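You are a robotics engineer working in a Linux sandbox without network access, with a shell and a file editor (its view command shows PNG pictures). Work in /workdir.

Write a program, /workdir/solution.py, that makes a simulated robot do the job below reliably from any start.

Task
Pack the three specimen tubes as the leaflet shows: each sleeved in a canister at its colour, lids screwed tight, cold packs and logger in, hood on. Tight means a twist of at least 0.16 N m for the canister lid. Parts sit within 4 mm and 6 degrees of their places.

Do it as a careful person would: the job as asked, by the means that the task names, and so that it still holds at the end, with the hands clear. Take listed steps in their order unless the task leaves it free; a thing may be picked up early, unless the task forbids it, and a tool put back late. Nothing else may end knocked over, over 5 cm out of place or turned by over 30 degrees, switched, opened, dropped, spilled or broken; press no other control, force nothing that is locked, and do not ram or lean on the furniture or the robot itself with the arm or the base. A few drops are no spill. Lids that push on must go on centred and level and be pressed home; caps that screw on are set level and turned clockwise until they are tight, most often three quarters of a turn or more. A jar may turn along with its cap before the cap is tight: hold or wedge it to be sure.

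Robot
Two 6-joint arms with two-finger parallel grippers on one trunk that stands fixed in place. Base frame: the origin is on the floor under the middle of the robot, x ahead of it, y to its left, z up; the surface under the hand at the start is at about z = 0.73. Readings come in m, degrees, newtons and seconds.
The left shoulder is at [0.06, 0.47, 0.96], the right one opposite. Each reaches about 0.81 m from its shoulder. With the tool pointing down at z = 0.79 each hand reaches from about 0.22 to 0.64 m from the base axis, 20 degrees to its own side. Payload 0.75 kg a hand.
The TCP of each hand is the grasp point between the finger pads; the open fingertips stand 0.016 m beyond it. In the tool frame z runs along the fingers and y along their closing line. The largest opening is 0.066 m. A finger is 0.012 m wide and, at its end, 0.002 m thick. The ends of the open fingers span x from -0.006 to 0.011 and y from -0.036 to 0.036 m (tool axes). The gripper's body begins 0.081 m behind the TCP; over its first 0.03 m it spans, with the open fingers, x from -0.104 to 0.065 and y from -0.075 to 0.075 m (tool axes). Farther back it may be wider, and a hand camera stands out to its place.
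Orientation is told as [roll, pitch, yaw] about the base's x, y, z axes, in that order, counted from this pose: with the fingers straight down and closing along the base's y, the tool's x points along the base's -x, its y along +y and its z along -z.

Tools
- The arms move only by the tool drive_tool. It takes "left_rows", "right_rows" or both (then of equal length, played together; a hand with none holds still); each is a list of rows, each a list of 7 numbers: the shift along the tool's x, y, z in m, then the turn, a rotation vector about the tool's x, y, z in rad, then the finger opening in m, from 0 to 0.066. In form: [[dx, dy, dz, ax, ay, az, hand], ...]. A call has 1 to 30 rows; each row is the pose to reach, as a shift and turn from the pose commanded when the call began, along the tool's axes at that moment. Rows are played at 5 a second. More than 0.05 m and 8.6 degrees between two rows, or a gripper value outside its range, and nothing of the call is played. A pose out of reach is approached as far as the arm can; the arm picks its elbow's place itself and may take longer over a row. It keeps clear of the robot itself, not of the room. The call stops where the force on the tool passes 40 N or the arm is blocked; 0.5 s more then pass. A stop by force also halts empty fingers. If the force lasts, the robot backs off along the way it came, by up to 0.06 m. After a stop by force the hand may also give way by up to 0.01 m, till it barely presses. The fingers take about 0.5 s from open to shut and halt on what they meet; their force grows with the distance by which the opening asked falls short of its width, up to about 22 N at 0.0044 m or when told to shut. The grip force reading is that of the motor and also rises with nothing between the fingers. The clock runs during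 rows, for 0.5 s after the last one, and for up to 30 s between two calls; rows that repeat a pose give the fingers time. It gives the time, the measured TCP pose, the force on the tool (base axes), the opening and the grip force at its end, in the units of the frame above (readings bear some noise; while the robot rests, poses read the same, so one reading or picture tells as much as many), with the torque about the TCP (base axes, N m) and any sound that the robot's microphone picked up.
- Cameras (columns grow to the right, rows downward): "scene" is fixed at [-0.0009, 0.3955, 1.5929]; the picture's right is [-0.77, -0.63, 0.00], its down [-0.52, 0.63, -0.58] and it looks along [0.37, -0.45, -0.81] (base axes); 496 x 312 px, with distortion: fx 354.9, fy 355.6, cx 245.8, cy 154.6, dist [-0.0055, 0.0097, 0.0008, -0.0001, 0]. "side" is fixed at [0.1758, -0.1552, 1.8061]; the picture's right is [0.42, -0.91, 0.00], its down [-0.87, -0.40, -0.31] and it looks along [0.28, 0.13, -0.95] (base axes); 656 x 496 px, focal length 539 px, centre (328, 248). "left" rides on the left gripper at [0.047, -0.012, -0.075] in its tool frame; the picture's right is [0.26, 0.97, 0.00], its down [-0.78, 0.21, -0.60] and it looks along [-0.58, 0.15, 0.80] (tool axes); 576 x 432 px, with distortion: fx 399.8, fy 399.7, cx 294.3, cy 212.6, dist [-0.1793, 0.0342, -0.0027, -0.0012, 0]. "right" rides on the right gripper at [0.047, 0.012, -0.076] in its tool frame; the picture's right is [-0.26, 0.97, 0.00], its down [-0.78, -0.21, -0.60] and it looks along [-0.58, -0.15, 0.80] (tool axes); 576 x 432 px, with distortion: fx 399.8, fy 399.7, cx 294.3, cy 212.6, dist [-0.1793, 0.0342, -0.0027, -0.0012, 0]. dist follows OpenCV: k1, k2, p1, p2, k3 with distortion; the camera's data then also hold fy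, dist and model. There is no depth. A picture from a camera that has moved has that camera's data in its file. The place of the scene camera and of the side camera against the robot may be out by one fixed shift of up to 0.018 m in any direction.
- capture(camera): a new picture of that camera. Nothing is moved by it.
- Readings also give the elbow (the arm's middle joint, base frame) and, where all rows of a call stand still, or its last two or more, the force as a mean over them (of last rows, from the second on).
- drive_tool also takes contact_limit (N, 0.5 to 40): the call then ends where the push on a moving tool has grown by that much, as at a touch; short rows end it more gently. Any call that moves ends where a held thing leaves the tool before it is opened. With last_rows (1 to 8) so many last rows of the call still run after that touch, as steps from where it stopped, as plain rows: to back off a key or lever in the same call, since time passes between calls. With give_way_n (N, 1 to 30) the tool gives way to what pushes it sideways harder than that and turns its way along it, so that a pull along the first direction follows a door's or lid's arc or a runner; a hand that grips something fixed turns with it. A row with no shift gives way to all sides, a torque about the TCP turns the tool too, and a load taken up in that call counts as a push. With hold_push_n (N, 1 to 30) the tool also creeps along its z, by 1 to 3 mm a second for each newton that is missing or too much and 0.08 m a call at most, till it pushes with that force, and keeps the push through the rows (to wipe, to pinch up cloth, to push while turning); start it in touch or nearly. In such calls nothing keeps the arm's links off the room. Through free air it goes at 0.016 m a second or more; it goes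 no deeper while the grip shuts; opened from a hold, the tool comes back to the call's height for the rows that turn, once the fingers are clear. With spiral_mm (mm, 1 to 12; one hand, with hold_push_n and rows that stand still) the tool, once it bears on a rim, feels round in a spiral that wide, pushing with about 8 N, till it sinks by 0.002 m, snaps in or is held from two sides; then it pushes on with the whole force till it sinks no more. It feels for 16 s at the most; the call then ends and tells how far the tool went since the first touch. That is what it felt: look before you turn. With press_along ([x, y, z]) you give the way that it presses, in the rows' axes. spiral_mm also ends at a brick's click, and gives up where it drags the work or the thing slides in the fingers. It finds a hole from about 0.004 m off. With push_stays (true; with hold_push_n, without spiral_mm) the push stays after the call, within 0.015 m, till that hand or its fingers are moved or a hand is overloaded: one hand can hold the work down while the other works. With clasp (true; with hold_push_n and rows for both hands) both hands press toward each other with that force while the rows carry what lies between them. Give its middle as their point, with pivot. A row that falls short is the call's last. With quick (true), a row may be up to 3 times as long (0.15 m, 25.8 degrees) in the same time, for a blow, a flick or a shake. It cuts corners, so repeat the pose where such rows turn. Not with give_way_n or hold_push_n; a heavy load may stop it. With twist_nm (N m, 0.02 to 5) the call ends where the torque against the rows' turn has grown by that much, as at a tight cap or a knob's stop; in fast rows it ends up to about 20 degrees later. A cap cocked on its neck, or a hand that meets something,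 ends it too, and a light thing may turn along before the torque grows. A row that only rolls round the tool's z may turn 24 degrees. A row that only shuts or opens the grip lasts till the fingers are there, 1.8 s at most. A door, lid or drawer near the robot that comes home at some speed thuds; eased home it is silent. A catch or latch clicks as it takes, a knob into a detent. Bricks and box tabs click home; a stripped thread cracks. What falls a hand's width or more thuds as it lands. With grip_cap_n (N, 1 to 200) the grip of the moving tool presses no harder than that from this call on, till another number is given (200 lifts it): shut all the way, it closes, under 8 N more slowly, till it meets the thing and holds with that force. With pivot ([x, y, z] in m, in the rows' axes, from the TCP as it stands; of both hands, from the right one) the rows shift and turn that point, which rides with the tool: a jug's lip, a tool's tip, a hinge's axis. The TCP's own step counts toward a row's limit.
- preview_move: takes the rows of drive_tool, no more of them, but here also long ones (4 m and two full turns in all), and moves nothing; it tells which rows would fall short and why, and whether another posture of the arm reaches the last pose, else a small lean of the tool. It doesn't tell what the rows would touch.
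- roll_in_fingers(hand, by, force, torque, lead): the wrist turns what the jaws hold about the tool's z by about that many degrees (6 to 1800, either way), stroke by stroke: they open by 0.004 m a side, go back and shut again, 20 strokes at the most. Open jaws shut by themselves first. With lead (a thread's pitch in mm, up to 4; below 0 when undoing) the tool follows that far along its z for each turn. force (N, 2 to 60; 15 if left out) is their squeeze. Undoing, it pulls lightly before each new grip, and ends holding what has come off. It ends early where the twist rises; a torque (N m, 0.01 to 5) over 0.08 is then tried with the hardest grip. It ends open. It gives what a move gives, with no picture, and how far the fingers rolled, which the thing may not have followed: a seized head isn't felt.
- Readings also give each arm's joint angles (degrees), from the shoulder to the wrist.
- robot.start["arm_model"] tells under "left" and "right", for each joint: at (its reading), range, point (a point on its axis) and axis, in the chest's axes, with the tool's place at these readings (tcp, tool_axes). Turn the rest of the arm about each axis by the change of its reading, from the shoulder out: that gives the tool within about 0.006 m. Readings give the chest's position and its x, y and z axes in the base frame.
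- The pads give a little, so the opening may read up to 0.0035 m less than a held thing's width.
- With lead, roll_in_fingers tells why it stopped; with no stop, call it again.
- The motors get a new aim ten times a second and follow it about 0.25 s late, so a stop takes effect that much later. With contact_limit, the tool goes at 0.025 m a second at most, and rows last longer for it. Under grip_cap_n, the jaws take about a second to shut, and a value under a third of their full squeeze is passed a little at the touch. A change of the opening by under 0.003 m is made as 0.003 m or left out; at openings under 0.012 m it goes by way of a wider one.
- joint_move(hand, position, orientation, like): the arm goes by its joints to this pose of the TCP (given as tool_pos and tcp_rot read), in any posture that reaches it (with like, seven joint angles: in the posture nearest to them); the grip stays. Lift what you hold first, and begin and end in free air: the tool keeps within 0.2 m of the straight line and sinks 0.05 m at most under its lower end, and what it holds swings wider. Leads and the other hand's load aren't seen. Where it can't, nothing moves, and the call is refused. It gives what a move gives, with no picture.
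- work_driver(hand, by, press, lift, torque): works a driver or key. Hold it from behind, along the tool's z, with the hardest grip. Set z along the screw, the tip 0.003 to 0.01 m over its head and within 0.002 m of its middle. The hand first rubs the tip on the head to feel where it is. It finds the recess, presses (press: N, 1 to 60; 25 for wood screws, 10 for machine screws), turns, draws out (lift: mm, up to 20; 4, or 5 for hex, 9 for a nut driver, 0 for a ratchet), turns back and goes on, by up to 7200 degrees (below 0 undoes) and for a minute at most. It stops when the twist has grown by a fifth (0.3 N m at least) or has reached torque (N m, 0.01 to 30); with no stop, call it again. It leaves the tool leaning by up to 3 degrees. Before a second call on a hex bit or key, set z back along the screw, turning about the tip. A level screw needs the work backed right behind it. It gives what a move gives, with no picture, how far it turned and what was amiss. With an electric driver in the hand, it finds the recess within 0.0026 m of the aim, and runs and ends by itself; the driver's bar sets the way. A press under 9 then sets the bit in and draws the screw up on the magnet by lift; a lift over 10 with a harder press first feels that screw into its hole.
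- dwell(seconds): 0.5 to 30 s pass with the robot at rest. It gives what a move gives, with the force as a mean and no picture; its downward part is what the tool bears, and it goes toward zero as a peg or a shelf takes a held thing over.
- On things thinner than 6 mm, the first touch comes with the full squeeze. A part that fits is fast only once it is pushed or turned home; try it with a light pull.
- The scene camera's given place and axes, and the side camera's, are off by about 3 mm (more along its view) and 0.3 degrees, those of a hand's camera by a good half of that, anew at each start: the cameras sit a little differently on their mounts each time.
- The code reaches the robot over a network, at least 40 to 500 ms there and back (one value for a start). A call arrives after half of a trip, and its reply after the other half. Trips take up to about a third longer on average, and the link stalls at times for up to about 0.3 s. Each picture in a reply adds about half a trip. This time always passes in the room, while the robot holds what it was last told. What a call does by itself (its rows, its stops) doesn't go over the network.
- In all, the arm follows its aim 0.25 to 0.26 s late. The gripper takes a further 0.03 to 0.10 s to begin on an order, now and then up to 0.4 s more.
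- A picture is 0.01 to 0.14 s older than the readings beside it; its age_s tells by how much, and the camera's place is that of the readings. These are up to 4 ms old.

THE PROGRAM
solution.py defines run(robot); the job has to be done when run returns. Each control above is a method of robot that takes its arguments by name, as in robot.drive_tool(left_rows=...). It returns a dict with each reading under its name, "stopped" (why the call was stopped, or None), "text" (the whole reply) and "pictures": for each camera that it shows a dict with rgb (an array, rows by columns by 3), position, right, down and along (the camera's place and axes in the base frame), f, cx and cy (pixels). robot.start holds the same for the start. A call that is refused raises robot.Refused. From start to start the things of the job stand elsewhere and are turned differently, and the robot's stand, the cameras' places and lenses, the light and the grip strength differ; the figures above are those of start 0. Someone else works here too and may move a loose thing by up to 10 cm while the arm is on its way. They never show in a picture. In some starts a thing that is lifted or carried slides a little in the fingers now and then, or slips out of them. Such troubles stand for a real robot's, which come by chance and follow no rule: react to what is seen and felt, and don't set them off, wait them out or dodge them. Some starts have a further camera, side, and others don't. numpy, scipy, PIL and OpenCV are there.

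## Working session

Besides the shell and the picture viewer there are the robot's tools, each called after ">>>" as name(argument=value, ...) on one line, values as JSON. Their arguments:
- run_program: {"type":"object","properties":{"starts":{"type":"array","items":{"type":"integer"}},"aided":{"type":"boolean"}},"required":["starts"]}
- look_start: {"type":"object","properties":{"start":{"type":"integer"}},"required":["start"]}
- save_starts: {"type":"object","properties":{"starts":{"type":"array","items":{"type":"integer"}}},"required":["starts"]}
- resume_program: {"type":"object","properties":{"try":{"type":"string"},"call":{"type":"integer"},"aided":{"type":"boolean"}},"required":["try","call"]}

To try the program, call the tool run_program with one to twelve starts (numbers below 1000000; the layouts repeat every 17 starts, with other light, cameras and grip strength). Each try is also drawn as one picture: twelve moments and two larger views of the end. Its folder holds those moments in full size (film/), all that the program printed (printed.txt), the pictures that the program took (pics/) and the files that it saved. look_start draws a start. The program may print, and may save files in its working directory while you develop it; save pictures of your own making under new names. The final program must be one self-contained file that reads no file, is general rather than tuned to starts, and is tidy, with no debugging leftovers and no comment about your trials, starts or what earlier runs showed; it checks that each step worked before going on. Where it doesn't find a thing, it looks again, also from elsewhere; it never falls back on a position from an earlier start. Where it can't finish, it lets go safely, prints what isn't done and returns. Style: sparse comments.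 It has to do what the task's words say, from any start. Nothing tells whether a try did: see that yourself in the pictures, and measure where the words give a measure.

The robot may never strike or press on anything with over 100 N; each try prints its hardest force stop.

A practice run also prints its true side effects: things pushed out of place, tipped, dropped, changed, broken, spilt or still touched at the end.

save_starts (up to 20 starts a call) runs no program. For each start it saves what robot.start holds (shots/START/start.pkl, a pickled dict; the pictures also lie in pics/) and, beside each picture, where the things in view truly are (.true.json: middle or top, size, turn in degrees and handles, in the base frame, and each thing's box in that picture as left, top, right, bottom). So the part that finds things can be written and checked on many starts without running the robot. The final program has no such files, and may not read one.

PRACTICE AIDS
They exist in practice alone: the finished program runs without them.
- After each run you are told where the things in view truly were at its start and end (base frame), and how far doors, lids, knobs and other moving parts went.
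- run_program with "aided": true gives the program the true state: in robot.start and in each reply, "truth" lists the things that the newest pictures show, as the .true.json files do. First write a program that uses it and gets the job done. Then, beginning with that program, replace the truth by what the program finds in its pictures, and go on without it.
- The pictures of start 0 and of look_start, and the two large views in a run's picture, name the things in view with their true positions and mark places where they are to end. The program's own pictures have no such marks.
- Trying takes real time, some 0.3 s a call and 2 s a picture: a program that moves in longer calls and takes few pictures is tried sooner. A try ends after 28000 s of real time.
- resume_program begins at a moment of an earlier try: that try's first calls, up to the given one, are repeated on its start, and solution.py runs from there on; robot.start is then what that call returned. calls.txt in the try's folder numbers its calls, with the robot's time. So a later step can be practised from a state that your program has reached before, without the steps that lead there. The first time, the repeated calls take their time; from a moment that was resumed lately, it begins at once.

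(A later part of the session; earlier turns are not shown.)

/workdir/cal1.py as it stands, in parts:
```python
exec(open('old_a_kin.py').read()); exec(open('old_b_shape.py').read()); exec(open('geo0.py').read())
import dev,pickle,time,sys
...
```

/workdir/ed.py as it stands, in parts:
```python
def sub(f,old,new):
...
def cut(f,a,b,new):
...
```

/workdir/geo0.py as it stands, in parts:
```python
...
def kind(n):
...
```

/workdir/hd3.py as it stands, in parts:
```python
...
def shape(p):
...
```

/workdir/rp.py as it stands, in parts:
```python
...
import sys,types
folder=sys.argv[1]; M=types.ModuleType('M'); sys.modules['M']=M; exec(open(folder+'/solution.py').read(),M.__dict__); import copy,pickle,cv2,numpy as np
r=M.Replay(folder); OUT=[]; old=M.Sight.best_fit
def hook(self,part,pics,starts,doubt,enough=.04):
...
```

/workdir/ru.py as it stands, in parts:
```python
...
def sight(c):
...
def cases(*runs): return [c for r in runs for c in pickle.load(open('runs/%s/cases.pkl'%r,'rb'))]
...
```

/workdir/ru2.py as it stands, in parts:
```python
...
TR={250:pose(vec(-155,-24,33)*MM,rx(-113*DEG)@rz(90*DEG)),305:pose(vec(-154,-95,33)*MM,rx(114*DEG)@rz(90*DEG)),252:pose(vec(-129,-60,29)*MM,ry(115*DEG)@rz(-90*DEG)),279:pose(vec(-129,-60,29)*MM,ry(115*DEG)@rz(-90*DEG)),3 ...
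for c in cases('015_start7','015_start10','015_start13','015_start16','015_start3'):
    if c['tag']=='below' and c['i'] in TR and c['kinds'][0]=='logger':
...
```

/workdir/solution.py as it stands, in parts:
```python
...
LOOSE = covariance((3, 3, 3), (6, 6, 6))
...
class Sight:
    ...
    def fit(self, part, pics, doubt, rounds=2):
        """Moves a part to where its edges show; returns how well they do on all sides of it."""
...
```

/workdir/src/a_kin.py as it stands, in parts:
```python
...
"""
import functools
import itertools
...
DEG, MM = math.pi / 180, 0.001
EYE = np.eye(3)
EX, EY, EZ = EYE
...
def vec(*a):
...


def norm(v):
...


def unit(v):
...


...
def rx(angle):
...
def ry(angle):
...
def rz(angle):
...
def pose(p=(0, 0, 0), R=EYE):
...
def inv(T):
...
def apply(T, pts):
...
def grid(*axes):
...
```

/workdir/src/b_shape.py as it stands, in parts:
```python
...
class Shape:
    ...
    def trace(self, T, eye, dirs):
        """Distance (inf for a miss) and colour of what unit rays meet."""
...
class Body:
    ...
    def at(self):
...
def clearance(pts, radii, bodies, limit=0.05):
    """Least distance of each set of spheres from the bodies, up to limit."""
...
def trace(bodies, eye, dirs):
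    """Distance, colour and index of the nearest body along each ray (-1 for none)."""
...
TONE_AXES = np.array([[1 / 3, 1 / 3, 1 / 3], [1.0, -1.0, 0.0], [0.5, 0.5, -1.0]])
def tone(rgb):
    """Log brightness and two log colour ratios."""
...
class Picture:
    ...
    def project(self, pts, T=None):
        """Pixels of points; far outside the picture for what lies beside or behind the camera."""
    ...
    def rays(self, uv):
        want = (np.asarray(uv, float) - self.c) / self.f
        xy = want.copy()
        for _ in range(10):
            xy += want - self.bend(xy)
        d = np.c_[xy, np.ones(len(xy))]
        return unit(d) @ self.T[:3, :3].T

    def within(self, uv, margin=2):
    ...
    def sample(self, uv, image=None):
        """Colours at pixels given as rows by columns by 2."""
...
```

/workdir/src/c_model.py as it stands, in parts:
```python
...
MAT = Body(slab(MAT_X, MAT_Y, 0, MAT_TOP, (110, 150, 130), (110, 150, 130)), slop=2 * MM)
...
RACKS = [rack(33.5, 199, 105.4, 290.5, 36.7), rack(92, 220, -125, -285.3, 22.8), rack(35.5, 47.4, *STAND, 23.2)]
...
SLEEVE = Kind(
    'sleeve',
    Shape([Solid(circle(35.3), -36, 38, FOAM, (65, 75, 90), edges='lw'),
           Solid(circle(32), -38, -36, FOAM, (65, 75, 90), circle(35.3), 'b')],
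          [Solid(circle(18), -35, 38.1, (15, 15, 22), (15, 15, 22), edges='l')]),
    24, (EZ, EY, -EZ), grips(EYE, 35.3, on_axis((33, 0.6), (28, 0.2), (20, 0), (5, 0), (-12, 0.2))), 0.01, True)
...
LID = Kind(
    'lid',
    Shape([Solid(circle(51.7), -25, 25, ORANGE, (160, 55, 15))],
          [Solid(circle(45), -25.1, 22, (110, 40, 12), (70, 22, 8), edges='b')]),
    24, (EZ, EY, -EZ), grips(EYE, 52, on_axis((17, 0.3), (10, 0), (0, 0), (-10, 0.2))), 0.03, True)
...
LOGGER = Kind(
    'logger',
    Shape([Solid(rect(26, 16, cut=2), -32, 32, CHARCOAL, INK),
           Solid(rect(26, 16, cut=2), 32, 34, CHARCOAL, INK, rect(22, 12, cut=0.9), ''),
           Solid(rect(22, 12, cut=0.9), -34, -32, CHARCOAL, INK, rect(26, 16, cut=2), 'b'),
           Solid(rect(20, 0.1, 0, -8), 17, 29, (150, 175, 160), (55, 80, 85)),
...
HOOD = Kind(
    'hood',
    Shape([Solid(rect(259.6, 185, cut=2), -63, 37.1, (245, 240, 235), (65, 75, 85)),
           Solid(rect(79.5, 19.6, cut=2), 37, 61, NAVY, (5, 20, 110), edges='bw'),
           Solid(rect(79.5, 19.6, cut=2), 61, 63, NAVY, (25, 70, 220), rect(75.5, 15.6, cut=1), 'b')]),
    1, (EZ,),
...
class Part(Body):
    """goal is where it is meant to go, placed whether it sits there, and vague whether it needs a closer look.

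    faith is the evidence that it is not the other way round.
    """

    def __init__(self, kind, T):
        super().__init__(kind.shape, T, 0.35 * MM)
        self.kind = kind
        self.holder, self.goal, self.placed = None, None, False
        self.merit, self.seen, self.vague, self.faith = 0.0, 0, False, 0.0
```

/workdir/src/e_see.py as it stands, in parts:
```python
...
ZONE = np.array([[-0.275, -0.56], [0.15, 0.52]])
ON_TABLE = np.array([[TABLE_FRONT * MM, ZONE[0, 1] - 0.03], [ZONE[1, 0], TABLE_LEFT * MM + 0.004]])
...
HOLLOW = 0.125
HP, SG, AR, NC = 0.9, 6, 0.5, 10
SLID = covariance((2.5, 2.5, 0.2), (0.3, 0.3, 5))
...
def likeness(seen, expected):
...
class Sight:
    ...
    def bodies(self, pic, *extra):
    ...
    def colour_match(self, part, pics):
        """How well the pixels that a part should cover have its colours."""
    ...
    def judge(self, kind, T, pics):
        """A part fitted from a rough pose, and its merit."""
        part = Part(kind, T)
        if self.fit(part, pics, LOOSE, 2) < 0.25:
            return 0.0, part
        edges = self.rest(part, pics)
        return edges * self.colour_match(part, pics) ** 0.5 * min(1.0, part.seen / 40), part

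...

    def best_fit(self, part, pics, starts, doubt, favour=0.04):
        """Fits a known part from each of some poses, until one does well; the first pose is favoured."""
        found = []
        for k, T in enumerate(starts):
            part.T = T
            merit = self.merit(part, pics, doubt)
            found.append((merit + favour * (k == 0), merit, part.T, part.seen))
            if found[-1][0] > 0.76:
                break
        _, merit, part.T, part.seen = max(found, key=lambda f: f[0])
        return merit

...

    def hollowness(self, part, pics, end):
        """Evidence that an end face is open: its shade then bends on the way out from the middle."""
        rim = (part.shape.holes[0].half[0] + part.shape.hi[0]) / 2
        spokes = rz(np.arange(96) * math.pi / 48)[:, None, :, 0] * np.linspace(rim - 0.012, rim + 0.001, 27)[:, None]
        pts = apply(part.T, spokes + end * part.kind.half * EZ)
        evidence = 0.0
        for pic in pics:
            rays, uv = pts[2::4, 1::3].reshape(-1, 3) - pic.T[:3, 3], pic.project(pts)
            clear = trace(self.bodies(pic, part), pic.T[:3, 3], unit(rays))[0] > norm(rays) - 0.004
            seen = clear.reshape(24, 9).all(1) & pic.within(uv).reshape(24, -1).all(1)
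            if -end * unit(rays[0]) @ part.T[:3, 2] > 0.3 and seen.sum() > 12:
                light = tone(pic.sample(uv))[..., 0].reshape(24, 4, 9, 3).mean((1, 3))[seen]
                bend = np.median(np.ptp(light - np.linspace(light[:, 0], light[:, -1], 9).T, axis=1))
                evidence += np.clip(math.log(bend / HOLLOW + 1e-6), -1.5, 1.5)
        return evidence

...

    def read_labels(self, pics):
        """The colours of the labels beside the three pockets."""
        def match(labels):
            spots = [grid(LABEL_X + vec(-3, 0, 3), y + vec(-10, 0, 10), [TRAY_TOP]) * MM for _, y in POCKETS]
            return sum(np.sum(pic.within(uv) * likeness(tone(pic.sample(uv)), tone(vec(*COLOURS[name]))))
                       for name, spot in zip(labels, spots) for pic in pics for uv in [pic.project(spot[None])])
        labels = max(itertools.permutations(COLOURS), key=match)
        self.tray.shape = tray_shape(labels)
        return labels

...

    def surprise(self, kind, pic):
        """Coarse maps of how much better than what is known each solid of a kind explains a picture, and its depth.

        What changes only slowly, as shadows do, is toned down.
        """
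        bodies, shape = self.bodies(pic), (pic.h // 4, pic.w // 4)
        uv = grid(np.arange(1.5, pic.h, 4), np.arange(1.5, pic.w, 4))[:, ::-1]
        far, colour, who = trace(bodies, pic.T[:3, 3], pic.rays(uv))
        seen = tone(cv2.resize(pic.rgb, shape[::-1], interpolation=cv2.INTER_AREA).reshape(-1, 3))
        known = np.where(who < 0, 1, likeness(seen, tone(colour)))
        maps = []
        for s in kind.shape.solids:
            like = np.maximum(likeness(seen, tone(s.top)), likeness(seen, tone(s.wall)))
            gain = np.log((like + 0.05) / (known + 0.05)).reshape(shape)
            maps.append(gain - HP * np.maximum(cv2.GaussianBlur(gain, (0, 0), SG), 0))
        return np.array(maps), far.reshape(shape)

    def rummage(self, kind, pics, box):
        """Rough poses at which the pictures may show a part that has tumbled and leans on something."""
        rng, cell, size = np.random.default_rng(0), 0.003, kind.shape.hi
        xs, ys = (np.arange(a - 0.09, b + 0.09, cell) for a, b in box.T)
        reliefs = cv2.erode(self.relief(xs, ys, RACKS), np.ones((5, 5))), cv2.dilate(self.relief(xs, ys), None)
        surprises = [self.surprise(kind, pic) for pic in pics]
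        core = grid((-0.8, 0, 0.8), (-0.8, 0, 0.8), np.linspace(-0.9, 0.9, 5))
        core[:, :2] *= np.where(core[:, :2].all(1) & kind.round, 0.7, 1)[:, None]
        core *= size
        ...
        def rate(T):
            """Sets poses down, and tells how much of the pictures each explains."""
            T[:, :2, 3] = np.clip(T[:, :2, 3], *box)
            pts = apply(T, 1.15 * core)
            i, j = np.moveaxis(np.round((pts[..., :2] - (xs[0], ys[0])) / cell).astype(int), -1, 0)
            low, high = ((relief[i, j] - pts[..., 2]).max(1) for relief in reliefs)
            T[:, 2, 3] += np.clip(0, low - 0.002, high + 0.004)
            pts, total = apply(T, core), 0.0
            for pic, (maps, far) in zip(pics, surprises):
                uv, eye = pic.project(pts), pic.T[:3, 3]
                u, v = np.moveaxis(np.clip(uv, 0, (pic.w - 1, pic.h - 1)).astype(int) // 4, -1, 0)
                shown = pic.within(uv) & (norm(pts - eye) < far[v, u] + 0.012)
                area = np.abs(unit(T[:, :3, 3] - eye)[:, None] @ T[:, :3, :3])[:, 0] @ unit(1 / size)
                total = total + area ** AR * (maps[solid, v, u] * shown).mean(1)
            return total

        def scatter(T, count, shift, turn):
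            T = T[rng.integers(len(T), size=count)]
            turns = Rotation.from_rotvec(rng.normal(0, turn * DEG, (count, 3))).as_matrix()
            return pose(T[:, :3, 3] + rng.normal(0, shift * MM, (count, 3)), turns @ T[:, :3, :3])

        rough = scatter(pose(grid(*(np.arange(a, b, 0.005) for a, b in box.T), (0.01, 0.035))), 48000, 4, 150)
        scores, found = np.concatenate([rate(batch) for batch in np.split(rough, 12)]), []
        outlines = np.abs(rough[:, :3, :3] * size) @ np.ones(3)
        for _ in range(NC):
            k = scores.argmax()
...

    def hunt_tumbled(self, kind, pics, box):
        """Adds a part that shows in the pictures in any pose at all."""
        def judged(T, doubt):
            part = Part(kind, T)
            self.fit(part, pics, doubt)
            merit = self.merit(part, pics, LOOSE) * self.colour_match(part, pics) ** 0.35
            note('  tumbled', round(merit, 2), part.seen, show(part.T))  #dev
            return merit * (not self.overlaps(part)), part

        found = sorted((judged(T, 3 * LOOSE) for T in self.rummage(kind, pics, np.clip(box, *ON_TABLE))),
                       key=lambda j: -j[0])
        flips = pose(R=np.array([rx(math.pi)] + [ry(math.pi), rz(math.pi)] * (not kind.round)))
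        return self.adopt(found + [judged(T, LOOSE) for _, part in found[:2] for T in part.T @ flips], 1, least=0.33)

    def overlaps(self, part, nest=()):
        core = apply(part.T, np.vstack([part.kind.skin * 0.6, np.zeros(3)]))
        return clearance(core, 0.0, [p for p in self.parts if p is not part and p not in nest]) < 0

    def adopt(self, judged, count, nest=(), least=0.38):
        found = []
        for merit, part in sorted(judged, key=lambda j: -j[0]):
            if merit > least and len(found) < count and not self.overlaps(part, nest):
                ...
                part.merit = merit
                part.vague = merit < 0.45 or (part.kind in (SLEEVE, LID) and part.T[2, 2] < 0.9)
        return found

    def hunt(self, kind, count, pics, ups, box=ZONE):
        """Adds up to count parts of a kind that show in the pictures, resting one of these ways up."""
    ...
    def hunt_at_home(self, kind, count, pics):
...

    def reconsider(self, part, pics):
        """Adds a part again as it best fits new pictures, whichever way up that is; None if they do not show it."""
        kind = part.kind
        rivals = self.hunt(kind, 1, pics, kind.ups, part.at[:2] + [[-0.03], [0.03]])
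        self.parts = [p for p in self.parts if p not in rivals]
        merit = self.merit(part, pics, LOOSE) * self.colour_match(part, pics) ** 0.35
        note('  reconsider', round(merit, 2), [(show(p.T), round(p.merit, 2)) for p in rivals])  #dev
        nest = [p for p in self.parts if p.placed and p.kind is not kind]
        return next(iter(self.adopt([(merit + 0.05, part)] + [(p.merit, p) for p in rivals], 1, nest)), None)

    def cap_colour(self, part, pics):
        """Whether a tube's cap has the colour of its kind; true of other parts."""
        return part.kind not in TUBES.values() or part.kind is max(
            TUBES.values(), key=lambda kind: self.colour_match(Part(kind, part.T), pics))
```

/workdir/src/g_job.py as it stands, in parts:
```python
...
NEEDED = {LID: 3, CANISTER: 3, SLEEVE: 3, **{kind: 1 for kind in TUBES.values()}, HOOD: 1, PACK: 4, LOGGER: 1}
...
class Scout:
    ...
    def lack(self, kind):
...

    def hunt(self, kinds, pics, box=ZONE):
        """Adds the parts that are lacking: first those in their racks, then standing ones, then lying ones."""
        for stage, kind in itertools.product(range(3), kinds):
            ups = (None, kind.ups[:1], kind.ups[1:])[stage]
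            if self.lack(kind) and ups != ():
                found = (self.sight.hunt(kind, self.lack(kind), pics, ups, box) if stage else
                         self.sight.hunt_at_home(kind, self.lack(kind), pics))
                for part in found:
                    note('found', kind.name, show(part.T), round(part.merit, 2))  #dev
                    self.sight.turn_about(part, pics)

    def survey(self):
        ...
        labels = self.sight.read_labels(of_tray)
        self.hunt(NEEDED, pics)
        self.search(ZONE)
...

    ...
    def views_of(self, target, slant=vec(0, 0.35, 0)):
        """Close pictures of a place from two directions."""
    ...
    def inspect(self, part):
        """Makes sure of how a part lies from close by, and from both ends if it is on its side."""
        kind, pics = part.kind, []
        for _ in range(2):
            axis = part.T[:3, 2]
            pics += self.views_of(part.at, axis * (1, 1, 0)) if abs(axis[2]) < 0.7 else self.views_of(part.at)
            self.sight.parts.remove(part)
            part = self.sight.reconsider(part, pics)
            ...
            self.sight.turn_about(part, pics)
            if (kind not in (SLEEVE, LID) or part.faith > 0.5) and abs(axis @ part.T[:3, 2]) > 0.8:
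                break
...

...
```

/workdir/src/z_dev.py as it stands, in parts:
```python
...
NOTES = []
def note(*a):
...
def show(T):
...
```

```bash
cd /workdir && export OMP_NUM_THREADS=1 && cat > ru3.py <<'E'
from ru import *
TR={250:pose(vec(-155,-24,33)*MM,rx(-113*DEG)@rz(90*DEG)),305:pose(vec(-154,-95,33)*MM,rx(114*DEG)@rz(90*DEG)),252:pose(vec(-129,-60,29)*MM,ry(115*DEG)@rz(-90*DEG)),279:pose(vec(-129,-60,29)*MM,ry(115*DEG)@rz(-90*DEG)),334:pose(vec(-156,-60,46)*MM,rz(-90*DEG))}
rows=[]
for c in cases('015_start7','015_start10','015_start13','015_start16','015_start3'):
    if c['tag']=='below' and c['i'] in TR and c['kinds'][0]=='logger':
        S=sight(c); best=None
        for F in (EYE,rz(np.pi)):
            p=Part(LOGGER,TR[c['i']]@pose(R=F)); e=S.fit(p,c['pics'],LOOSE*.3,3)
            if best is None or e>best[0]: best=(e,p)
        p=best[1]; row=[]
        for pic in c['pics']:
            u,v=pic.project(p.at).astype(int)
            uv=grid(np.arange(v-80,v+80),np.arange(u-80,u+80))[:,::-1]
            B=S.bodies(pic,p); far,col,who=trace(B,pic.T[:3,3],pic.rays(uv))
            seen=pic.sample(uv[None])[0]
            for name,k in (('logger',B.index(p)),('stand',B.index(RACKS[2])),('mat',B.index(MAT))):
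                m=who==k
                cs,inv_,n=np.unique(col[m].round(),axis=0,return_inverse=True,return_counts=True)
                for j in np.argsort(-n)[:3]:
                    if n[j]>150: print(c['i'],name,cs[j],n[j],np.median(seen[m][inv_.ravel()==j],0))
            im=np.vstack([seen.reshape(160,160,3),col.reshape(160,160,3)])
            row.append(cv2.resize((255*(np.clip(im,0,255)[...,::-1]/255.)**.55).astype(np.uint8),None,fx=1.25,fy=1.25))
        rows.append(np.vstack(row))
cv2.imwrite('o.png',np.hstack(rows))
E
python ru3.py
```

```text
250 logger [42. 45. 59.] 1948 [ 4. 10. 31.]
250 logger [15. 19. 30.] 619 [ 9. 21. 40.]
250 logger [35. 38. 52.] 396 [ 8. 17. 39.]
250 stand [40. 45. 62.] 2503 [ 4. 13. 34.]
250 mat [110. 150. 130.] 15815 [42. 71. 86.]
250 logger [42. 45. 59.] 1119 [19. 31. 56.]
250 logger [15. 19. 30.] 511 [20. 37. 55.]
250 logger [25. 29. 41.] 451 [ 4. 10. 28.]
250 stand [40. 45. 62.] 2749 [22. 35. 60.]
250 stand [18. 20. 28.] 193 [ 4. 16. 34.]
250 mat [110. 150. 130.] 15864 [102.  142.5 144. ]
252 logger [42. 45. 59.] 2033 [ 6. 12. 26.]
252 logger [12. 16. 27.] 454 [ 3.  7. 18.]
252 logger [33. 36. 49.] 420 [ 4.  9. 22.]
252 stand [40. 45. 62.] 2157 [ 9. 16. 31.]
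252 stand [18. 20. 28.] 350 [ 2.   7.5 19. ]
252 mat [110. 150. 130.] 13677 [45. 67. 69.]
252 logger [42. 45. 59.] 2082 [ 5. 10. 25.]
252 logger [33. 36. 49.] 432 [ 2.  4. 14.]
252 logger [12. 16. 27.] 419 [1. 3. 9.]
252 stand [40. 45. 62.] 2195 [ 9. 17. 31.]
252 stand [18. 20. 28.] 316 [ 0.  4. 11.]
252 mat [110. 150. 130.] 13365 [33. 53. 58.]
305 logger [42. 45. 59.] 1176 [ 9. 17. 35.]
305 logger [15. 19. 30.] 502 [10. 23. 36.]
305 logger [26. 29. 42.] 500 [ 4. 11. 25.]
305 stand [40. 45. 62.] 2400 [19. 28. 45.]
305 stand [18. 20. 28.] 163 [23. 39. 48.]
305 mat [110. 150. 130.] 14685 [ 82. 114. 110.]
305 logger [42. 45. 59.] 2155 [ 1.  4. 15.]
305 logger [15. 19. 30.] 675 [ 3.  9. 22.]
305 logger [35. 38. 52.] 466 [ 2.  5. 19.]
305 stand [40. 45. 62.] 2062 [15. 23. 38.]
305 stand [18. 20. 28.] 174 [10.  22.  31.5]
305 mat [110. 150. 130.] 15907 [28. 48. 56.]
279 logger [42. 45. 59.] 1876 [ 9. 18. 36.]
279 logger [26. 30. 42.] 435 [ 4. 11. 28.]
279 logger [12. 16. 27.] 355 [ 5. 13. 26.]
279 stand [40. 45. 62.] 2279 [26. 36. 56.]
279 stand [18. 20. 28.] 478 [ 6. 15. 29.]
279 mat [110. 150. 130.] 13348 [63. 93. 96.]
279 logger [42. 45. 59.] 2003 [ 5. 12. 28.]
279 logger [12. 16. 27.] 396 [ 1.  4. 14.]
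279 logger [26. 30. 42.] 378 [ 3.  7. 24.]
279 stand [40. 45. 62.] 2197 [ 8. 16. 33.]
279 stand [18. 20. 28.] 343 [ 2.  9. 18.]
279 mat [110. 150. 130.] 13168 [30. 50. 60.]
334 logger [13. 17. 28.] 1109 [ 4.  9. 25.]
334 logger [45. 48. 62.] 862 [19.  25.5 44. ]
334 logger [36. 39. 52.] 300 [ 4. 11. 30.]
334 stand [40. 45. 62.] 1845 [18. 26. 47.]
334 stand [18. 20. 28.] 378 [ 8. 17. 33.]
334 mat [110. 150. 130.] 17584 [ 81. 111. 114.]
334 logger [45. 48. 62.] 895 [24. 32. 51.]
334 logger [11. 15. 26.] 492 [ 1.  3. 14.]
334 logger [35. 38. 51.] 231 [ 3.  8. 23.]
334 stand [40. 45. 62.] 1982 [14. 22. 41.]
334 stand [18. 20. 28.] 255 [ 0.  2. 10.]
334 mat [110. 150. 130.] 17828 [ 83. 114. 117.]
```

View /workdir/o.png

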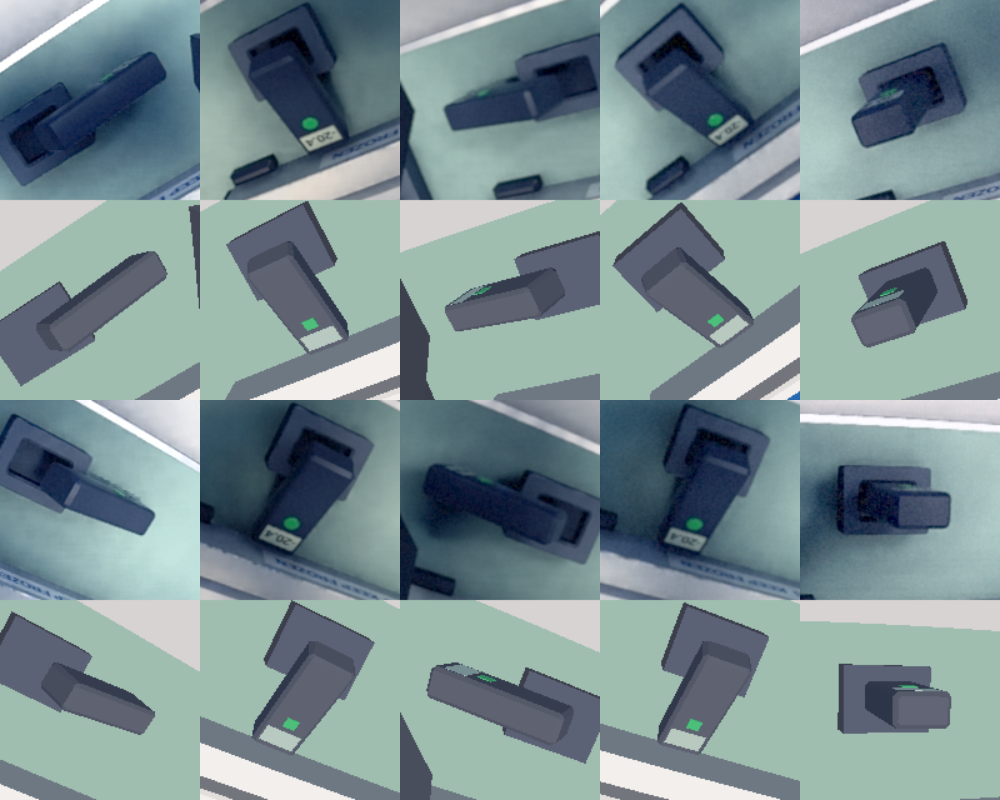

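```bash
cd /workdir && export OMP_NUM_THREADS=1 && cat ed.py && python - <<'E'
from ed import *
cut('e_see.py','    def surprise(self','    def rummage(self','''    def evened(self, pic):
        """A copy of a picture with shadows and colour cast taken out, and coarse maps of known tones and depths."""
        uv = grid(np.arange(1.5, pic.h, 4), np.arange(1.5, pic.w, 4))[:, ::-1]
        far, colour, who = trace(self.bodies(pic), pic.T[:3, 3], pic.rays(uv))
        seen = cv2.resize(pic.rgb, (pic.w // 4, pic.h // 4), interpolation=cv2.INTER_AREA)
        colour = np.where(who[:, None] < 0, seen.reshape(-1, 3), colour).reshape(seen.shape)
        cast = np.clip(128 + 64 * np.log((seen + 20.0) / (colour + 20.0)), 0, 255).astype(np.uint8)
        cast = np.exp(cv2.resize(cv2.GaussianBlur(cv2.medianBlur(cast, MK), (0, 0), 3), (pic.w, pic.h)) / 64 - 2)
        even = copy.copy(pic)
        even.rgb = np.clip((pic.rgb + 20.0) / cast - 20, 0, 255).astype(np.uint8)
        even.known, even.far = tone(colour), far.reshape(seen.shape[:2])
        return even

    def surprise(self, kind, pic):
        """Coarse maps of how much better than what is known each solid of a kind explains an evened picture."""
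        seen = tone(cv2.resize(pic.rgb, pic.far.shape[::-1], interpolation=cv2.INTER_AREA))
        maps = []
        for s in kind.shape.solids:
            like = np.maximum(likeness(seen, tone(s.top)), likeness(seen, tone(s.wall)))
            gain = np.log((like + 0.05) / (likeness(seen, pic.known) + 0.05))
            maps.append(gain - HP * np.maximum(cv2.GaussianBlur(gain, (0, 0), SG), 0))
        return np.array(maps)

''')
sub('e_see.py','for pic, (maps, far) in zip(pics, surprises):','for pic, maps in zip(pics, surprises):')
sub('e_see.py','< far[v, u] + 0.012','< pic.far[v, u] + 0.012')
sub('e_see.py','''        found = sorted((judged(T, 3 * LOOSE) for T''','''        pics = [self.evened(pic) for pic in pics]
        found = sorted((judged(T, 3 * LOOSE) for T''')
sub('e_see.py','HP, SG, AR, NC = 0.9, 6, 0.5, 10','HP, SG, AR, NC, MK = 0.9, 6, 0.5, 10, 35')
sub('a_kin.py','import functools','import copy\nimport functools')
E
head -20 src/a_kin.py; R="015_start7 015_start10 015_start13 015_start16 015_start3"; (python ru.py below logger $R > a.txt &  P="HP=0" python ru.py below logger $R > b.txt; wait); cat a.txt b.txt
```

```text
def sub(f,old,new):
    s=open('/workdir/src/'+f).read(); assert s.count(old)==1,(f,s.count(old),old); open('/workdir/src/'+f,'w').write(s.replace(old,new))
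def cut(f,a,b,new):
    s=open('/workdir/src/'+f).read(); i=s.index(a); j=s.index(b,i) if b else len(s); open('/workdir/src/'+f,'w').write(s[:i]+new+s[j:])
"""Packs three specimen tubes into the shipper, in the order of the leaflet.

The world frame has its origin on the table under the middle of the tray. Lengths are in m, except in the shapes.
"""
import copy
import functools
import itertools
import math

import cv2
import numpy as np
from scipy.spatial.transform import Rotation

DEG, MM = math.pi / 180, 0.001
EYE = np.eye(3)
EX, EY, EZ = EYE


class Setback(Exception):
    """A step did not work and may be tried again."""
== 015_start7 250 logger 2 2s [('(-153.9 -23.0 31.7 | yaw 98.4 tilt 66.2)', 0.59)] TRUE [([-155.0, -24.0, 33.0], 90.0, 113)]
== 015_start10 252 logger 2 2s [('(-130.0 -58.7 27.1 | yaw -94.3 tilt 104.6)', 0.51)] TRUE [([-129.0, -60.0, 29.0], -91.0, 115)]
== 015_start13 305 logger 2 2s [('(-152.6 -95.7 33.9 | yaw -101.3 tilt 62.2)', 0.5)] TRUE [([-154.0, -95.0, 33.0], 90.0, 114)]
== 015_start16 279 logger 2 2s [('(-127.6 -59.8 29.3 | yaw -87.5 tilt 71.2)', 0.53)] TRUE [([-129.0, -60.0, 29.0], -90.0, 115)]
== 015_start3 334 logger 2 2s [('(-152.3 -70.1 38.0 | yaw 127.5 tilt 41.9)', 0.38)] TRUE [([-156.0, -60.0, 46.0], -90.0, 0)]
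== 015_start7 250 logger 2 3s [('(-153.6 -22.8 28.2 | yaw -91.7 tilt 68.2)', 0.56)] TRUE [([-155.0, -24.0, 33.0], 90.0, 113)]
== 015_start10 252 logger 2 2s [('(-130.1 -58.7 27.0 | yaw -93.7 tilt 104.2)', 0.51)] TRUE [([-129.0, -60.0, 29.0], -91.0, 115)]
== 015_start13 305 logger 2 2s [('(-152.7 -97.7 37.9 | yaw 76.2 tilt 52.3)', 0.51)] TRUE [([-154.0, -95.0, 33.0], 90.0, 114)]
== 015_start16 279 logger 2 2s [('(-129.1 -59.7 29.3 | yaw -89.5 tilt 115.4)', 0.52)] TRUE [([-129.0, -60.0, 29.0], -90.0, 115)]
== 015_start3 334 logger 2 2s [('(-152.3 -70.1 38.0 | yaw 127.5 tilt 41.9)', 0.38)] TRUE [([-156.0, -60.0, 46.0], -90.0, 0)]
```

```bash
cd /workdir && export OMP_NUM_THREADS=1 && python - <<'E'
from ed import *
cut('e_see.py','    def evened(self','    def surprise(self','''    def evened(self, pic):
        """A copy of a picture without shadows and colour cast, with coarse maps of the known tones and depths."""
        uv = grid(np.arange(1.5, pic.h, 4), np.arange(1.5, pic.w, 4))[:, ::-1]
        far, colour, who = trace(self.bodies(pic), pic.T[:3, 3], pic.rays(uv))
        seen = tone(cv2.resize(pic.rgb, (pic.w // 4, pic.h // 4), interpolation=cv2.INTER_AREA))
        on = (who >= 0).reshape(*seen.shape[:2], 1)
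        even, cast = copy.copy(pic), 0.0
        even.known, even.far = np.where(on, tone(colour).reshape(seen.shape), seen), far.reshape(seen.shape[:2])
        for reach in (20, MK, MK):
            trust = on * likeness(seen - cast, even.known)[..., None] ** 2
            sums = cv2.GaussianBlur(np.dstack([trust * (seen - even.known), trust]), (0, 0), reach)
            cast = (sums[..., :3] + 0.05 * cast) / (sums[..., 3:] + 0.05)
        gain = cv2.resize(np.exp(-cast @ np.linalg.inv(TONE_AXES).T), (pic.w, pic.h))
        even.rgb = np.clip((pic.rgb + 20.0) * gain - 20, 0, 255).astype(np.uint8)
        return even

''')
sub('e_see.py','0.5, 10, 35','0.5, 10, 8')
E
R="015_start7 015_start10 015_start13 015_start16 015_start3"; (python ru.py below logger,pack $R > a.txt &  P="HP=0" python ru.py below logger,pack $R > b.txt; wait); cat a.txt b.txt
cat > ru4.py <<'E'
from ru import *
ims=[]
for c in cases('015_start7','015_start13','015_start3'):
    if c['tag']=='below' and c['kinds'][0] in ('logger','cold pack'):
        S=sight(c); pic=c['pics'][0]; ims.append(cv2.resize(np.vstack([pic.rgb,S.evened(pic).rgb])[...,::-1],None,fx=.45,fy=.45))
cv2.imwrite('o.png',np.hstack(ims[:5]))
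E
python ru4.py
```

```text
== 015_start7 208 cold pack 2 3s [('(-97.6 -226.8 45.2 | yaw -90.0 tilt 0.7)', 0.68)] TRUE [([-98.0, -227.0, 45.0], -90.0, 0)]
== 015_start7 250 logger 2 2s [('(-154.0 -23.1 31.9 | yaw 98.2 tilt 66.4)', 0.56)] TRUE [([-155.0, -24.0, 33.0], 90.0, 113)]
== 015_start10 213 cold pack 2 3s [('(-95.5 -227.4 44.7 | yaw -90.2 tilt 1.0)', 0.56)] TRUE [([-96.0, -227.0, 45.0], -90.0, 0)]
== 015_start10 252 logger 2 3s [('(-130.0 -58.7 27.1 | yaw -93.8 tilt 104.9)', 0.51)] TRUE [([-129.0, -60.0, 29.0], -91.0, 115)]
== 015_start13 231 cold pack 2 3s [('(-111.2 -228.0 43.5 | yaw -90.1 tilt 37.4)', 0.67)] TRUE [([-112.0, -228.0, 43.0], -90.0, 37)]
== 015_start13 305 logger 2 2s [('(-154.0 -93.1 37.3 | yaw 87.4 tilt 115.0)', 0.48)] TRUE [([-154.0, -95.0, 33.0], 90.0, 114)]
== 015_start16 242 cold pack 2 3s [('(-152.6 -226.9 45.2 | yaw -90.4 tilt 1.3)', 0.6)] TRUE [([-154.0, -227.0, 45.0], -90.0, 0)]
== 015_start16 279 logger 2 2s [('(-131.1 -58.6 28.6 | yaw 85.2 tilt 102.4)', 0.52)] TRUE [([-129.0, -60.0, 29.0], -90.0, 115)]
== 015_start3 236 cold pack 2 3s [('(-81.7 -226.3 42.6 | yaw 89.5 tilt 40.6)', 0.6)] TRUE [([-81.0, -226.0, 42.0], -90.0, 40)]
== 015_start3 334 logger 2 2s [('(-68.3 -108.5 21.5 | yaw -103.4 tilt 82.3)', 0.54)] TRUE [([-156.0, -60.0, 46.0], -90.0, 0)]
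== 015_start7 208 cold pack 2 3s [('(-97.6 -226.8 45.1 | yaw -90.0 tilt 0.6)', 0.68)] TRUE [([-98.0, -227.0, 45.0], -90.0, 0)]
== 015_start7 250 logger 2 2s [('(-154.0 -22.8 31.3 | yaw -82.2 tilt 66.0)', 0.57)] TRUE [([-155.0, -24.0, 33.0], 90.0, 113)]
== 015_start10 213 cold pack 2 3s [('(-95.4 -227.3 44.8 | yaw -90.1 tilt 0.8)', 0.56)] TRUE [([-96.0, -227.0, 45.0], -90.0, 0)]
== 015_start10 252 logger 2 2s [('(-130.1 -58.7 27.1 | yaw -93.8 tilt 104.4)', 0.5)] TRUE [([-129.0, -60.0, 29.0], -91.0, 115)]
== 015_start13 231 cold pack 2 4s [('(-111.2 -228.0 43.5 | yaw -90.1 tilt 37.4)', 0.67)] TRUE [([-112.0, -228.0, 43.0], -90.0, 37)]
== 015_start13 305 logger 2 3s [('(-151.7 -96.8 36.2 | yaw 68.6 tilt 56.4)', 0.47)] TRUE [([-154.0, -95.0, 33.0], 90.0, 114)]
== 015_start16 242 cold pack 2 3s [('(-149.6 -227.2 45.5 | yaw 89.5 tilt 7.3)', 0.63)] TRUE [([-154.0, -227.0, 45.0], -90.0, 0)]
== 015_start16 279 logger 2 2s [('(-129.3 -59.5 29.8 | yaw -90.1 tilt 115.5)', 0.5)] TRUE [([-129.0, -60.0, 29.0], -90.0, 115)]
== 015_start3 236 cold pack 2 3s [('(-81.7 -226.3 42.5 | yaw 89.5 tilt 40.6)', 0.6)] TRUE [([-81.0, -226.0, 42.0], -90.0, 40)]
== 015_start3 334 logger 2 2s [('(-68.3 -108.5 21.5 | yaw -103.4 tilt 82.3)', 0.54)] TRUE [([-156.0, -60.0, 46.0], -90.0, 0)]
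```

View /workdir/o.png

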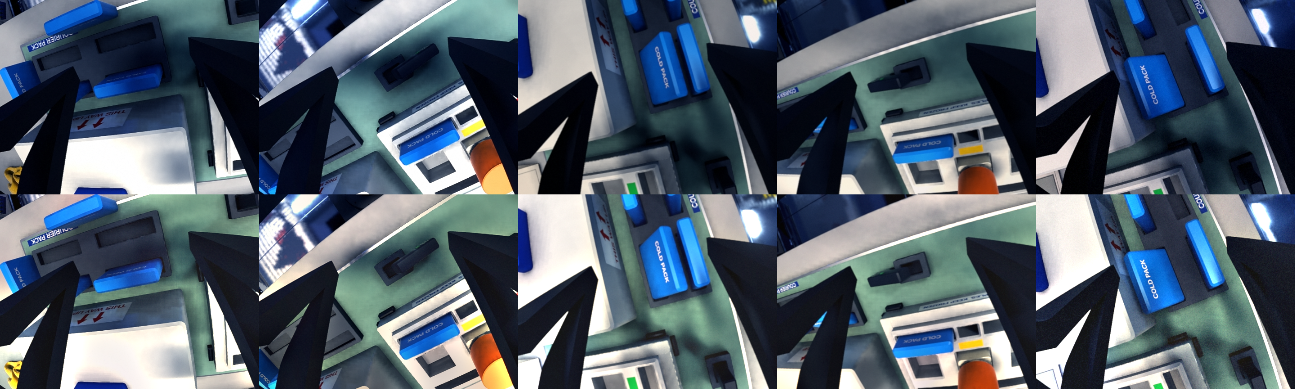

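```bash
cd /workdir && export OMP_NUM_THREADS=1 && python - <<'E'
from ed import *
sub('e_see.py','HP, SG, AR, NC, MK = 0.9, 6, 0.5, 10, 8\n','''FLIPS = pose(R=np.array([EYE, rx(math.pi), ry(math.pi), rz(math.pi)]))
''')
sub('e_see.py','for reach in (20, MK, MK):','for reach in (20, 8, 8):')
cut('e_see.py','    def surprise(self','    def rummage(self','''    def surprise(self, kind, pic):
        """Coarse maps of how much better than what is known each solid of a kind explains an evened picture."""
        seen = tone(cv2.resize(pic.rgb, pic.far.shape[::-1], interpolation=cv2.INTER_AREA))
        like = np.array([np.maximum(likeness(seen, tone(s.top)), likeness(seen, tone(s.wall)))
                         for s in kind.shape.solids])
        return np.log((like + 0.05) / (likeness(seen, pic.known) + 0.05))

''')
sub('e_see.py','area ** AR','area ** 0.5')
sub('e_see.py','range(NC)','range(10)')
sub('e_see.py','''        rough = scatter(pose(grid(*(np.arange(a, b, 0.005) for a, b in box.T), (0.01, 0.035))), 48000, 4, 150)
        scores, found = np.concatenate([rate(batch) for batch in np.split(rough, 12)]), []
''','''        places = grid(*(np.arange(a, b + 0.001, 0.005) for a, b in box.T), (0.01, 0.035))
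        batches = 6 + len(places) // 800
        rough = scatter(pose(places), 4000 * batches, 4, 150)
        scores, found = np.concatenate([rate(batch) for batch in np.split(rough, batches)]), []
''')
cut('e_see.py','    def hunt_tumbled(self','    def overlaps(self','''    def hunt_tumbled(self, kind, pics, box):
        """Adds a part that shows in the pictures in any pose at all."""
        def judged(T, doubt):
            part = Part(kind, T)
            self.fit(part, pics, doubt)
            merit = self.strict_merit(part, pics)
            skin = apply(part.T, kind.skin)
            buried = clearance(skin[[skin[:, 2].argmax()]], 0.0, [self.tray]) < 0
            note('  tumbled', round(merit, 2), part.seen, show(part.T))  #dev
            return merit * (not buried and not self.overlaps(part)), part

        pics = [self.evened(pic) for pic in pics]
        found = sorted((judged(T, 3 * LOOSE) for T in self.rummage(kind, pics, np.clip(box, *ON_TABLE))),
                       key=lambda j: -j[0])
        found += [judged(T, LOOSE) for _, part in found[:2] for T in part.T @ FLIPS[1:2 if kind.round else 4]]
        for part in self.adopt(found, 1, least=0.42):
            part.vague = True
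            return [part]
        return []

''')
sub('e_see.py','''    def best_fit(self''','''    def strict_merit(self, part, pics):
        return self.merit(part, pics, LOOSE) * self.colour_match(part, pics) ** 0.35

    def best_fit(self''')
sub('e_see.py','''            part = Part(kind, T)
            merit = self.merit(part, pics, LOOSE) * self.colour_match(part, pics) ** 0.35
            holders''','''            part = Part(kind, T)
            merit = self.strict_merit(part, pics)
            holders''')
cut('e_see.py','    def reconsider(self','    def cap_colour(self','''    def reconsider(self, part, pics):
        """Adds a part again as it best fits new pictures, whichever way up that is; None if they do not show it."""
        kind, box = part.kind, part.at[:2] + [[-0.03], [0.03]]
        nest = [p for p in self.parts if p.placed and p.kind is not kind]
        merit, known = self.strict_merit(part, pics), list(self.parts)
        rivals = [(merit + 0.05, part)] + [(p.merit, p) for p in self.hunt(kind, 1, pics, kind.ups, box)]
        self.parts = list(known)
        if max(merit for merit, _ in rivals) < 0.5:
            even = [self.evened(pic) for pic in pics]
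            rivals = [(self.strict_merit(p, even) + 0.03, p) for _, p in rivals]
            rivals += [(p.merit, p) for p in self.hunt_tumbled(kind, pics, box)]
            self.parts = known
        note('  reconsider', [(show(p.T), round(m, 2)) for m, p in rivals])  #dev
        return next(iter(self.adopt(rivals, 1, nest)), None)

''')
cut('e_see.py','    def hollowness(self','    def read_labels(self','''    def in_sight(self, part, pic, pts, normal):
        """Which points on a face of a part a picture shows, if it shows that face."""
        rays = pts.reshape(-1, 3) - pic.T[:3, 3]
        clear = trace(self.bodies(pic, part), pic.T[:3, 3], unit(rays))[0] > norm(rays) - 0.004
        return clear.reshape(pts.shape[:-1]) & pic.within(pic.project(pts)) & (-unit(rays[0]) @ normal > 0.3)

    def hollowness(self, part, T, pic):
        """Evidence that the opening is where a pose has it: the shade then bends on the way out from the middle."""
        hole = part.shape.holes[0]
        rim, end = (hole.half[0] + part.shape.hi[0]) / 2, np.sign(hole.middle[2])
        spokes = rz(np.arange(96) * math.pi / 48)[:, None, :, 0] * np.linspace(rim - 0.012, rim + 0.001, 27)[:, None]
        pts = apply(T, spokes + end * part.kind.half * EZ)
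        seen = self.in_sight(part, pic, pts[2::4, 1::3], end * T[:3, 2]).all(1)
        if seen.sum() <= 12:
            return 0.0
        light = tone(pic.sample(pic.project(pts)))[..., 0].reshape(24, 4, 9, 3).mean((1, 3))[seen]
        bend = np.median(np.ptp(light - np.linspace(light[:, 0], light[:, -1], 9).T, axis=1))
        return np.clip(math.log(bend / HOLLOW + 1e-6), -1.5, 1.5)

    def glow(self, part, T, pic):
        """Evidence that the logger's display is where a pose has it: it is lighter than the rest of that face."""
        pts = apply(T, grid(np.arange(-6, 7, 2), [-8], np.r_[20:27, -14:0:2]) * MM).reshape(7, 2, 7, 3).swapaxes(0, 1)
        pts = pts.reshape(2, -1, 3)
        seen = self.in_sight(part, pic, pts, -T[:3, 1])
        if seen.sum(1).min() < 16:
            return 0.0
        display, case = (np.median(light[on]) for light, on in zip(tone(pic.sample(pic.project(pts)))[..., 0], seen))
        return np.clip((display - case - 0.35) / 0.2, -1.5, 1.5)

    def turn_about(self, part, pics):
        """Turns a part about if its opening or its display proves to be elsewhere; returns whether it did."""
        sign = self.glow if part.kind is LOGGER else self.hollowness
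        odds = part.odds + [sum(sign(part, T, pic) for pic in pics) for T in part.T @ FLIPS[:len(part.odds)]]
        best = int(odds.argmax()) if len(odds) else 0
        if len(odds): note('orient', part.kind.name, show(part.T), part.odds, odds)  #dev
        part.T = part.T @ FLIPS[best]
        part.odds = np.maximum(odds[np.arange(len(odds)) ^ best] - odds.max(initial=-np.inf), -3.5)
        return best > 0

''')
sub('c_model.py','''    faith is the evidence that it is not the other way round.
''','''    odds are the evidence for its pose and for those, turned about, that have the same outline.
''')
sub('c_model.py','''        self.merit, self.seen, self.vague, self.faith = 0.0, 0, False, 0.0
''','''        self.merit, self.seen, self.vague = 0.0, 0, False
        self.odds = np.zeros({SLEEVE: 2, LID: 2, LOGGER: 4}.get(kind, 0))
''')
sub('e_see.py','''part.vague = merit < 0.45 or (part.kind in (SLEEVE, LID) and part.T[2, 2] < 0.9)''','''part.vague = merit < 0.45 or (len(part.odds) > 0 and part.T[2, 2] < 0.9)''')
sub('g_job.py','''            if (kind not in (SLEEVE, LID) or part.faith > 0.5) and abs(axis @ part.T[:3, 2]) > 0.8:''','''            if np.all(part.odds[1:] < -0.5) and abs(axis @ part.T[:3, 2]) > 0.8:''')
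sub('g_job.py','''        """Makes sure of how a part lies from close by, and from both ends if it is on its side."""
        kind, pics = part.kind, []
        for _ in range(2):
            axis = part.T[:3, 2]
            pics += self.views_of(part.at, axis * (1, 1, 0)) if abs(axis[2]) < 0.7 else self.views_of(part.at)
''','''        """Makes sure of how a part lies from close by; one on its side is seen from its ends or from its sides."""
        kind, pics = part.kind, []
        for _ in range(2):
            axis = part.T[:3, 2]
            slant = axis * (1, 1, 0) if kind.round else 0.7 * np.cross(axis, EZ)
            pics += self.views_of(part.at, slant) if abs(axis[2]) < 0.7 else self.views_of(part.at)
''')
sub('g_job.py','''        """Adds the parts that are lacking: first those in their racks, then standing ones, then lying ones."""
        for stage, kind in itertools.product(range(3), kinds):
            ups = (None, kind.ups[:1], kind.ups[1:])[stage]
            if self.lack(kind) and ups != ():
                found = (self.sight.hunt(kind, self.lack(kind), pics, ups, box) if stage else
                         self.sight.hunt_at_home(kind, self.lack(kind), pics))
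                for part in found:
                    note('found', kind.name, show(part.T), round(part.merit, 2))  #dev
                    self.sight.turn_about(part, pics)
''','''        """Adds the parts that are lacking: first those in their racks, then standing, lying and tumbled ones."""
        sight = self.sight
        stages = [lambda kind: sight.hunt_at_home(kind, self.lack(kind), pics),
                  lambda kind: sight.hunt(kind, self.lack(kind), pics, kind.ups[:1], box),
                  lambda kind: sight.hunt(kind, self.lack(kind), pics, kind.ups[1:], box),
                  lambda kind: sight.hunt_tumbled(kind, pics, box) if tumbled and kind is not HOOD else []]
        for stage, kind in itertools.product(stages, kinds):
            for part in stage(kind) if self.lack(kind) else ():
                note('found', kind.name, show(part.T), round(part.merit, 2))  #dev
                sight.turn_about(part, pics)
''')
sub('g_job.py','def hunt(self, kinds, pics, box=ZONE):','def hunt(self, kinds, pics, box=ZONE, tumbled=True):')
sub('g_job.py','self.hunt(NEEDED, pics)','self.hunt(NEEDED, pics, tumbled=False)')
E
grep -n "faith" src/*.py; cat > ru5.py <<'E'
# the orientation evidence for loggers: at home, leaning, and for sleeves as before
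from ru import *
TR={250:pose(vec(-155,-24,33)*MM,rx(-113*DEG)@rz(90*DEG)),305:pose(vec(-154,-95,33)*MM,rx(114*DEG)@rz(90*DEG)),252:pose(vec(-129,-60,29)*MM,ry(115*DEG)@rz(-90*DEG)),279:pose(vec(-129,-60,29)*MM,ry(115*DEG)@rz(-90*DEG)),334:pose(vec(-156,-60,46)*MM,rz(-90*DEG))}
for c in cases('015_start7','015_start10','015_start13','015_start16','015_start3'):
    if c['tag']=='below' and c['i'] in TR and c['kinds'][0]=='logger':
        S=sight(c); NOTES.clear()
        f=S.hunt_tumbled(LOGGER,c['pics'],c['at'][:2,3]+[[-.12],[.12]]); 
        for p in f: S.turn_about(p,c['pics']); print(c['i'],NOTES[-1],show(p.T),round(p.merit,2),'TRUE',show(TR[c['i']]))
        S.parts=[p for p in S.parts if p not in f]
        p=Part(LOGGER,TR[c['i']]); S.fit(p,c['pics'],LOOSE*.3,3); S.turn_about(p,c['pics']); print('   ',NOTES[-1])
E
python ru5.py
```

```text
250 orient logger (-153.9 -20.1 34.4 | yaw 99.7 tilt 51.7) [0. 0. 0. 0.] [0. 0. 0. 0.] (-153.9 -20.1 34.4 | yaw 99.7 tilt 51.7) 0.56 TRUE (-155.0 -24.0 33.0 | yaw -90.0 tilt 113.0)
    orient logger (-154.2 -22.4 30.6 | yaw -100.6 tilt 113.8) [0. 0. 0. 0.] [0. 0. 0. 0.]
252 orient logger (-87.1 -64.4 15.7 | yaw 86.6 tilt 71.1) [0. 0. 0. 0.] [0. 0. 0. 0.] (-87.1 -64.4 15.7 | yaw 86.6 tilt 71.1) 0.55 TRUE (-129.0 -60.0 29.0 | yaw -90.0 tilt 115.0)
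    orient logger (-128.6 -59.9 29.4 | yaw -91.2 tilt 115.4) [0. 0. 0. 0.] [ 3.  0. -3.  0.]
305 orient logger (-153.3 -95.4 33.9 | yaw -91.5 tilt 63.7) [0. 0. 0. 0.] [0. 0. 0. 0.] (-153.3 -95.4 33.9 | yaw -91.5 tilt 63.7) 0.49 TRUE (-154.0 -95.0 33.0 | yaw -90.0 tilt 114.0)
    orient logger (-154.7 -93.5 35.4 | yaw -71.7 tilt 114.5) [0. 0. 0. 0.] [0. 0. 0. 0.]
279 orient logger (-130.6 -58.5 26.7 | yaw -93.0 tilt 103.5) [0. 0. 0. 0.] [ 3.    0.   -2.21  0.  ] (-130.6 -58.5 26.7 | yaw -93.0 tilt 103.5) 0.52 TRUE (-129.0 -60.0 29.0 | yaw -90.0 tilt 115.0)
    orient logger (-129.0 -59.6 29.1 | yaw -89.7 tilt 115.2) [0. 0. 0. 0.] [ 3.    0.   -2.75  0.  ]
334 orient logger (-148.0 -64.7 30.5 | yaw -78.5 tilt 122.9) [0. 0. 0. 0.] [0. 0. 0. 0.] (-148.0 -64.7 30.5 | yaw -78.5 tilt 122.9) 0.51 TRUE (-156.0 -60.0 46.0 | yaw -90.0 tilt 0.0)
    orient logger (-156.2 -59.8 45.8 | yaw -90.1 tilt 2.0) [0. 0. 0. 0.] [0. 0. 0. 0.]
```

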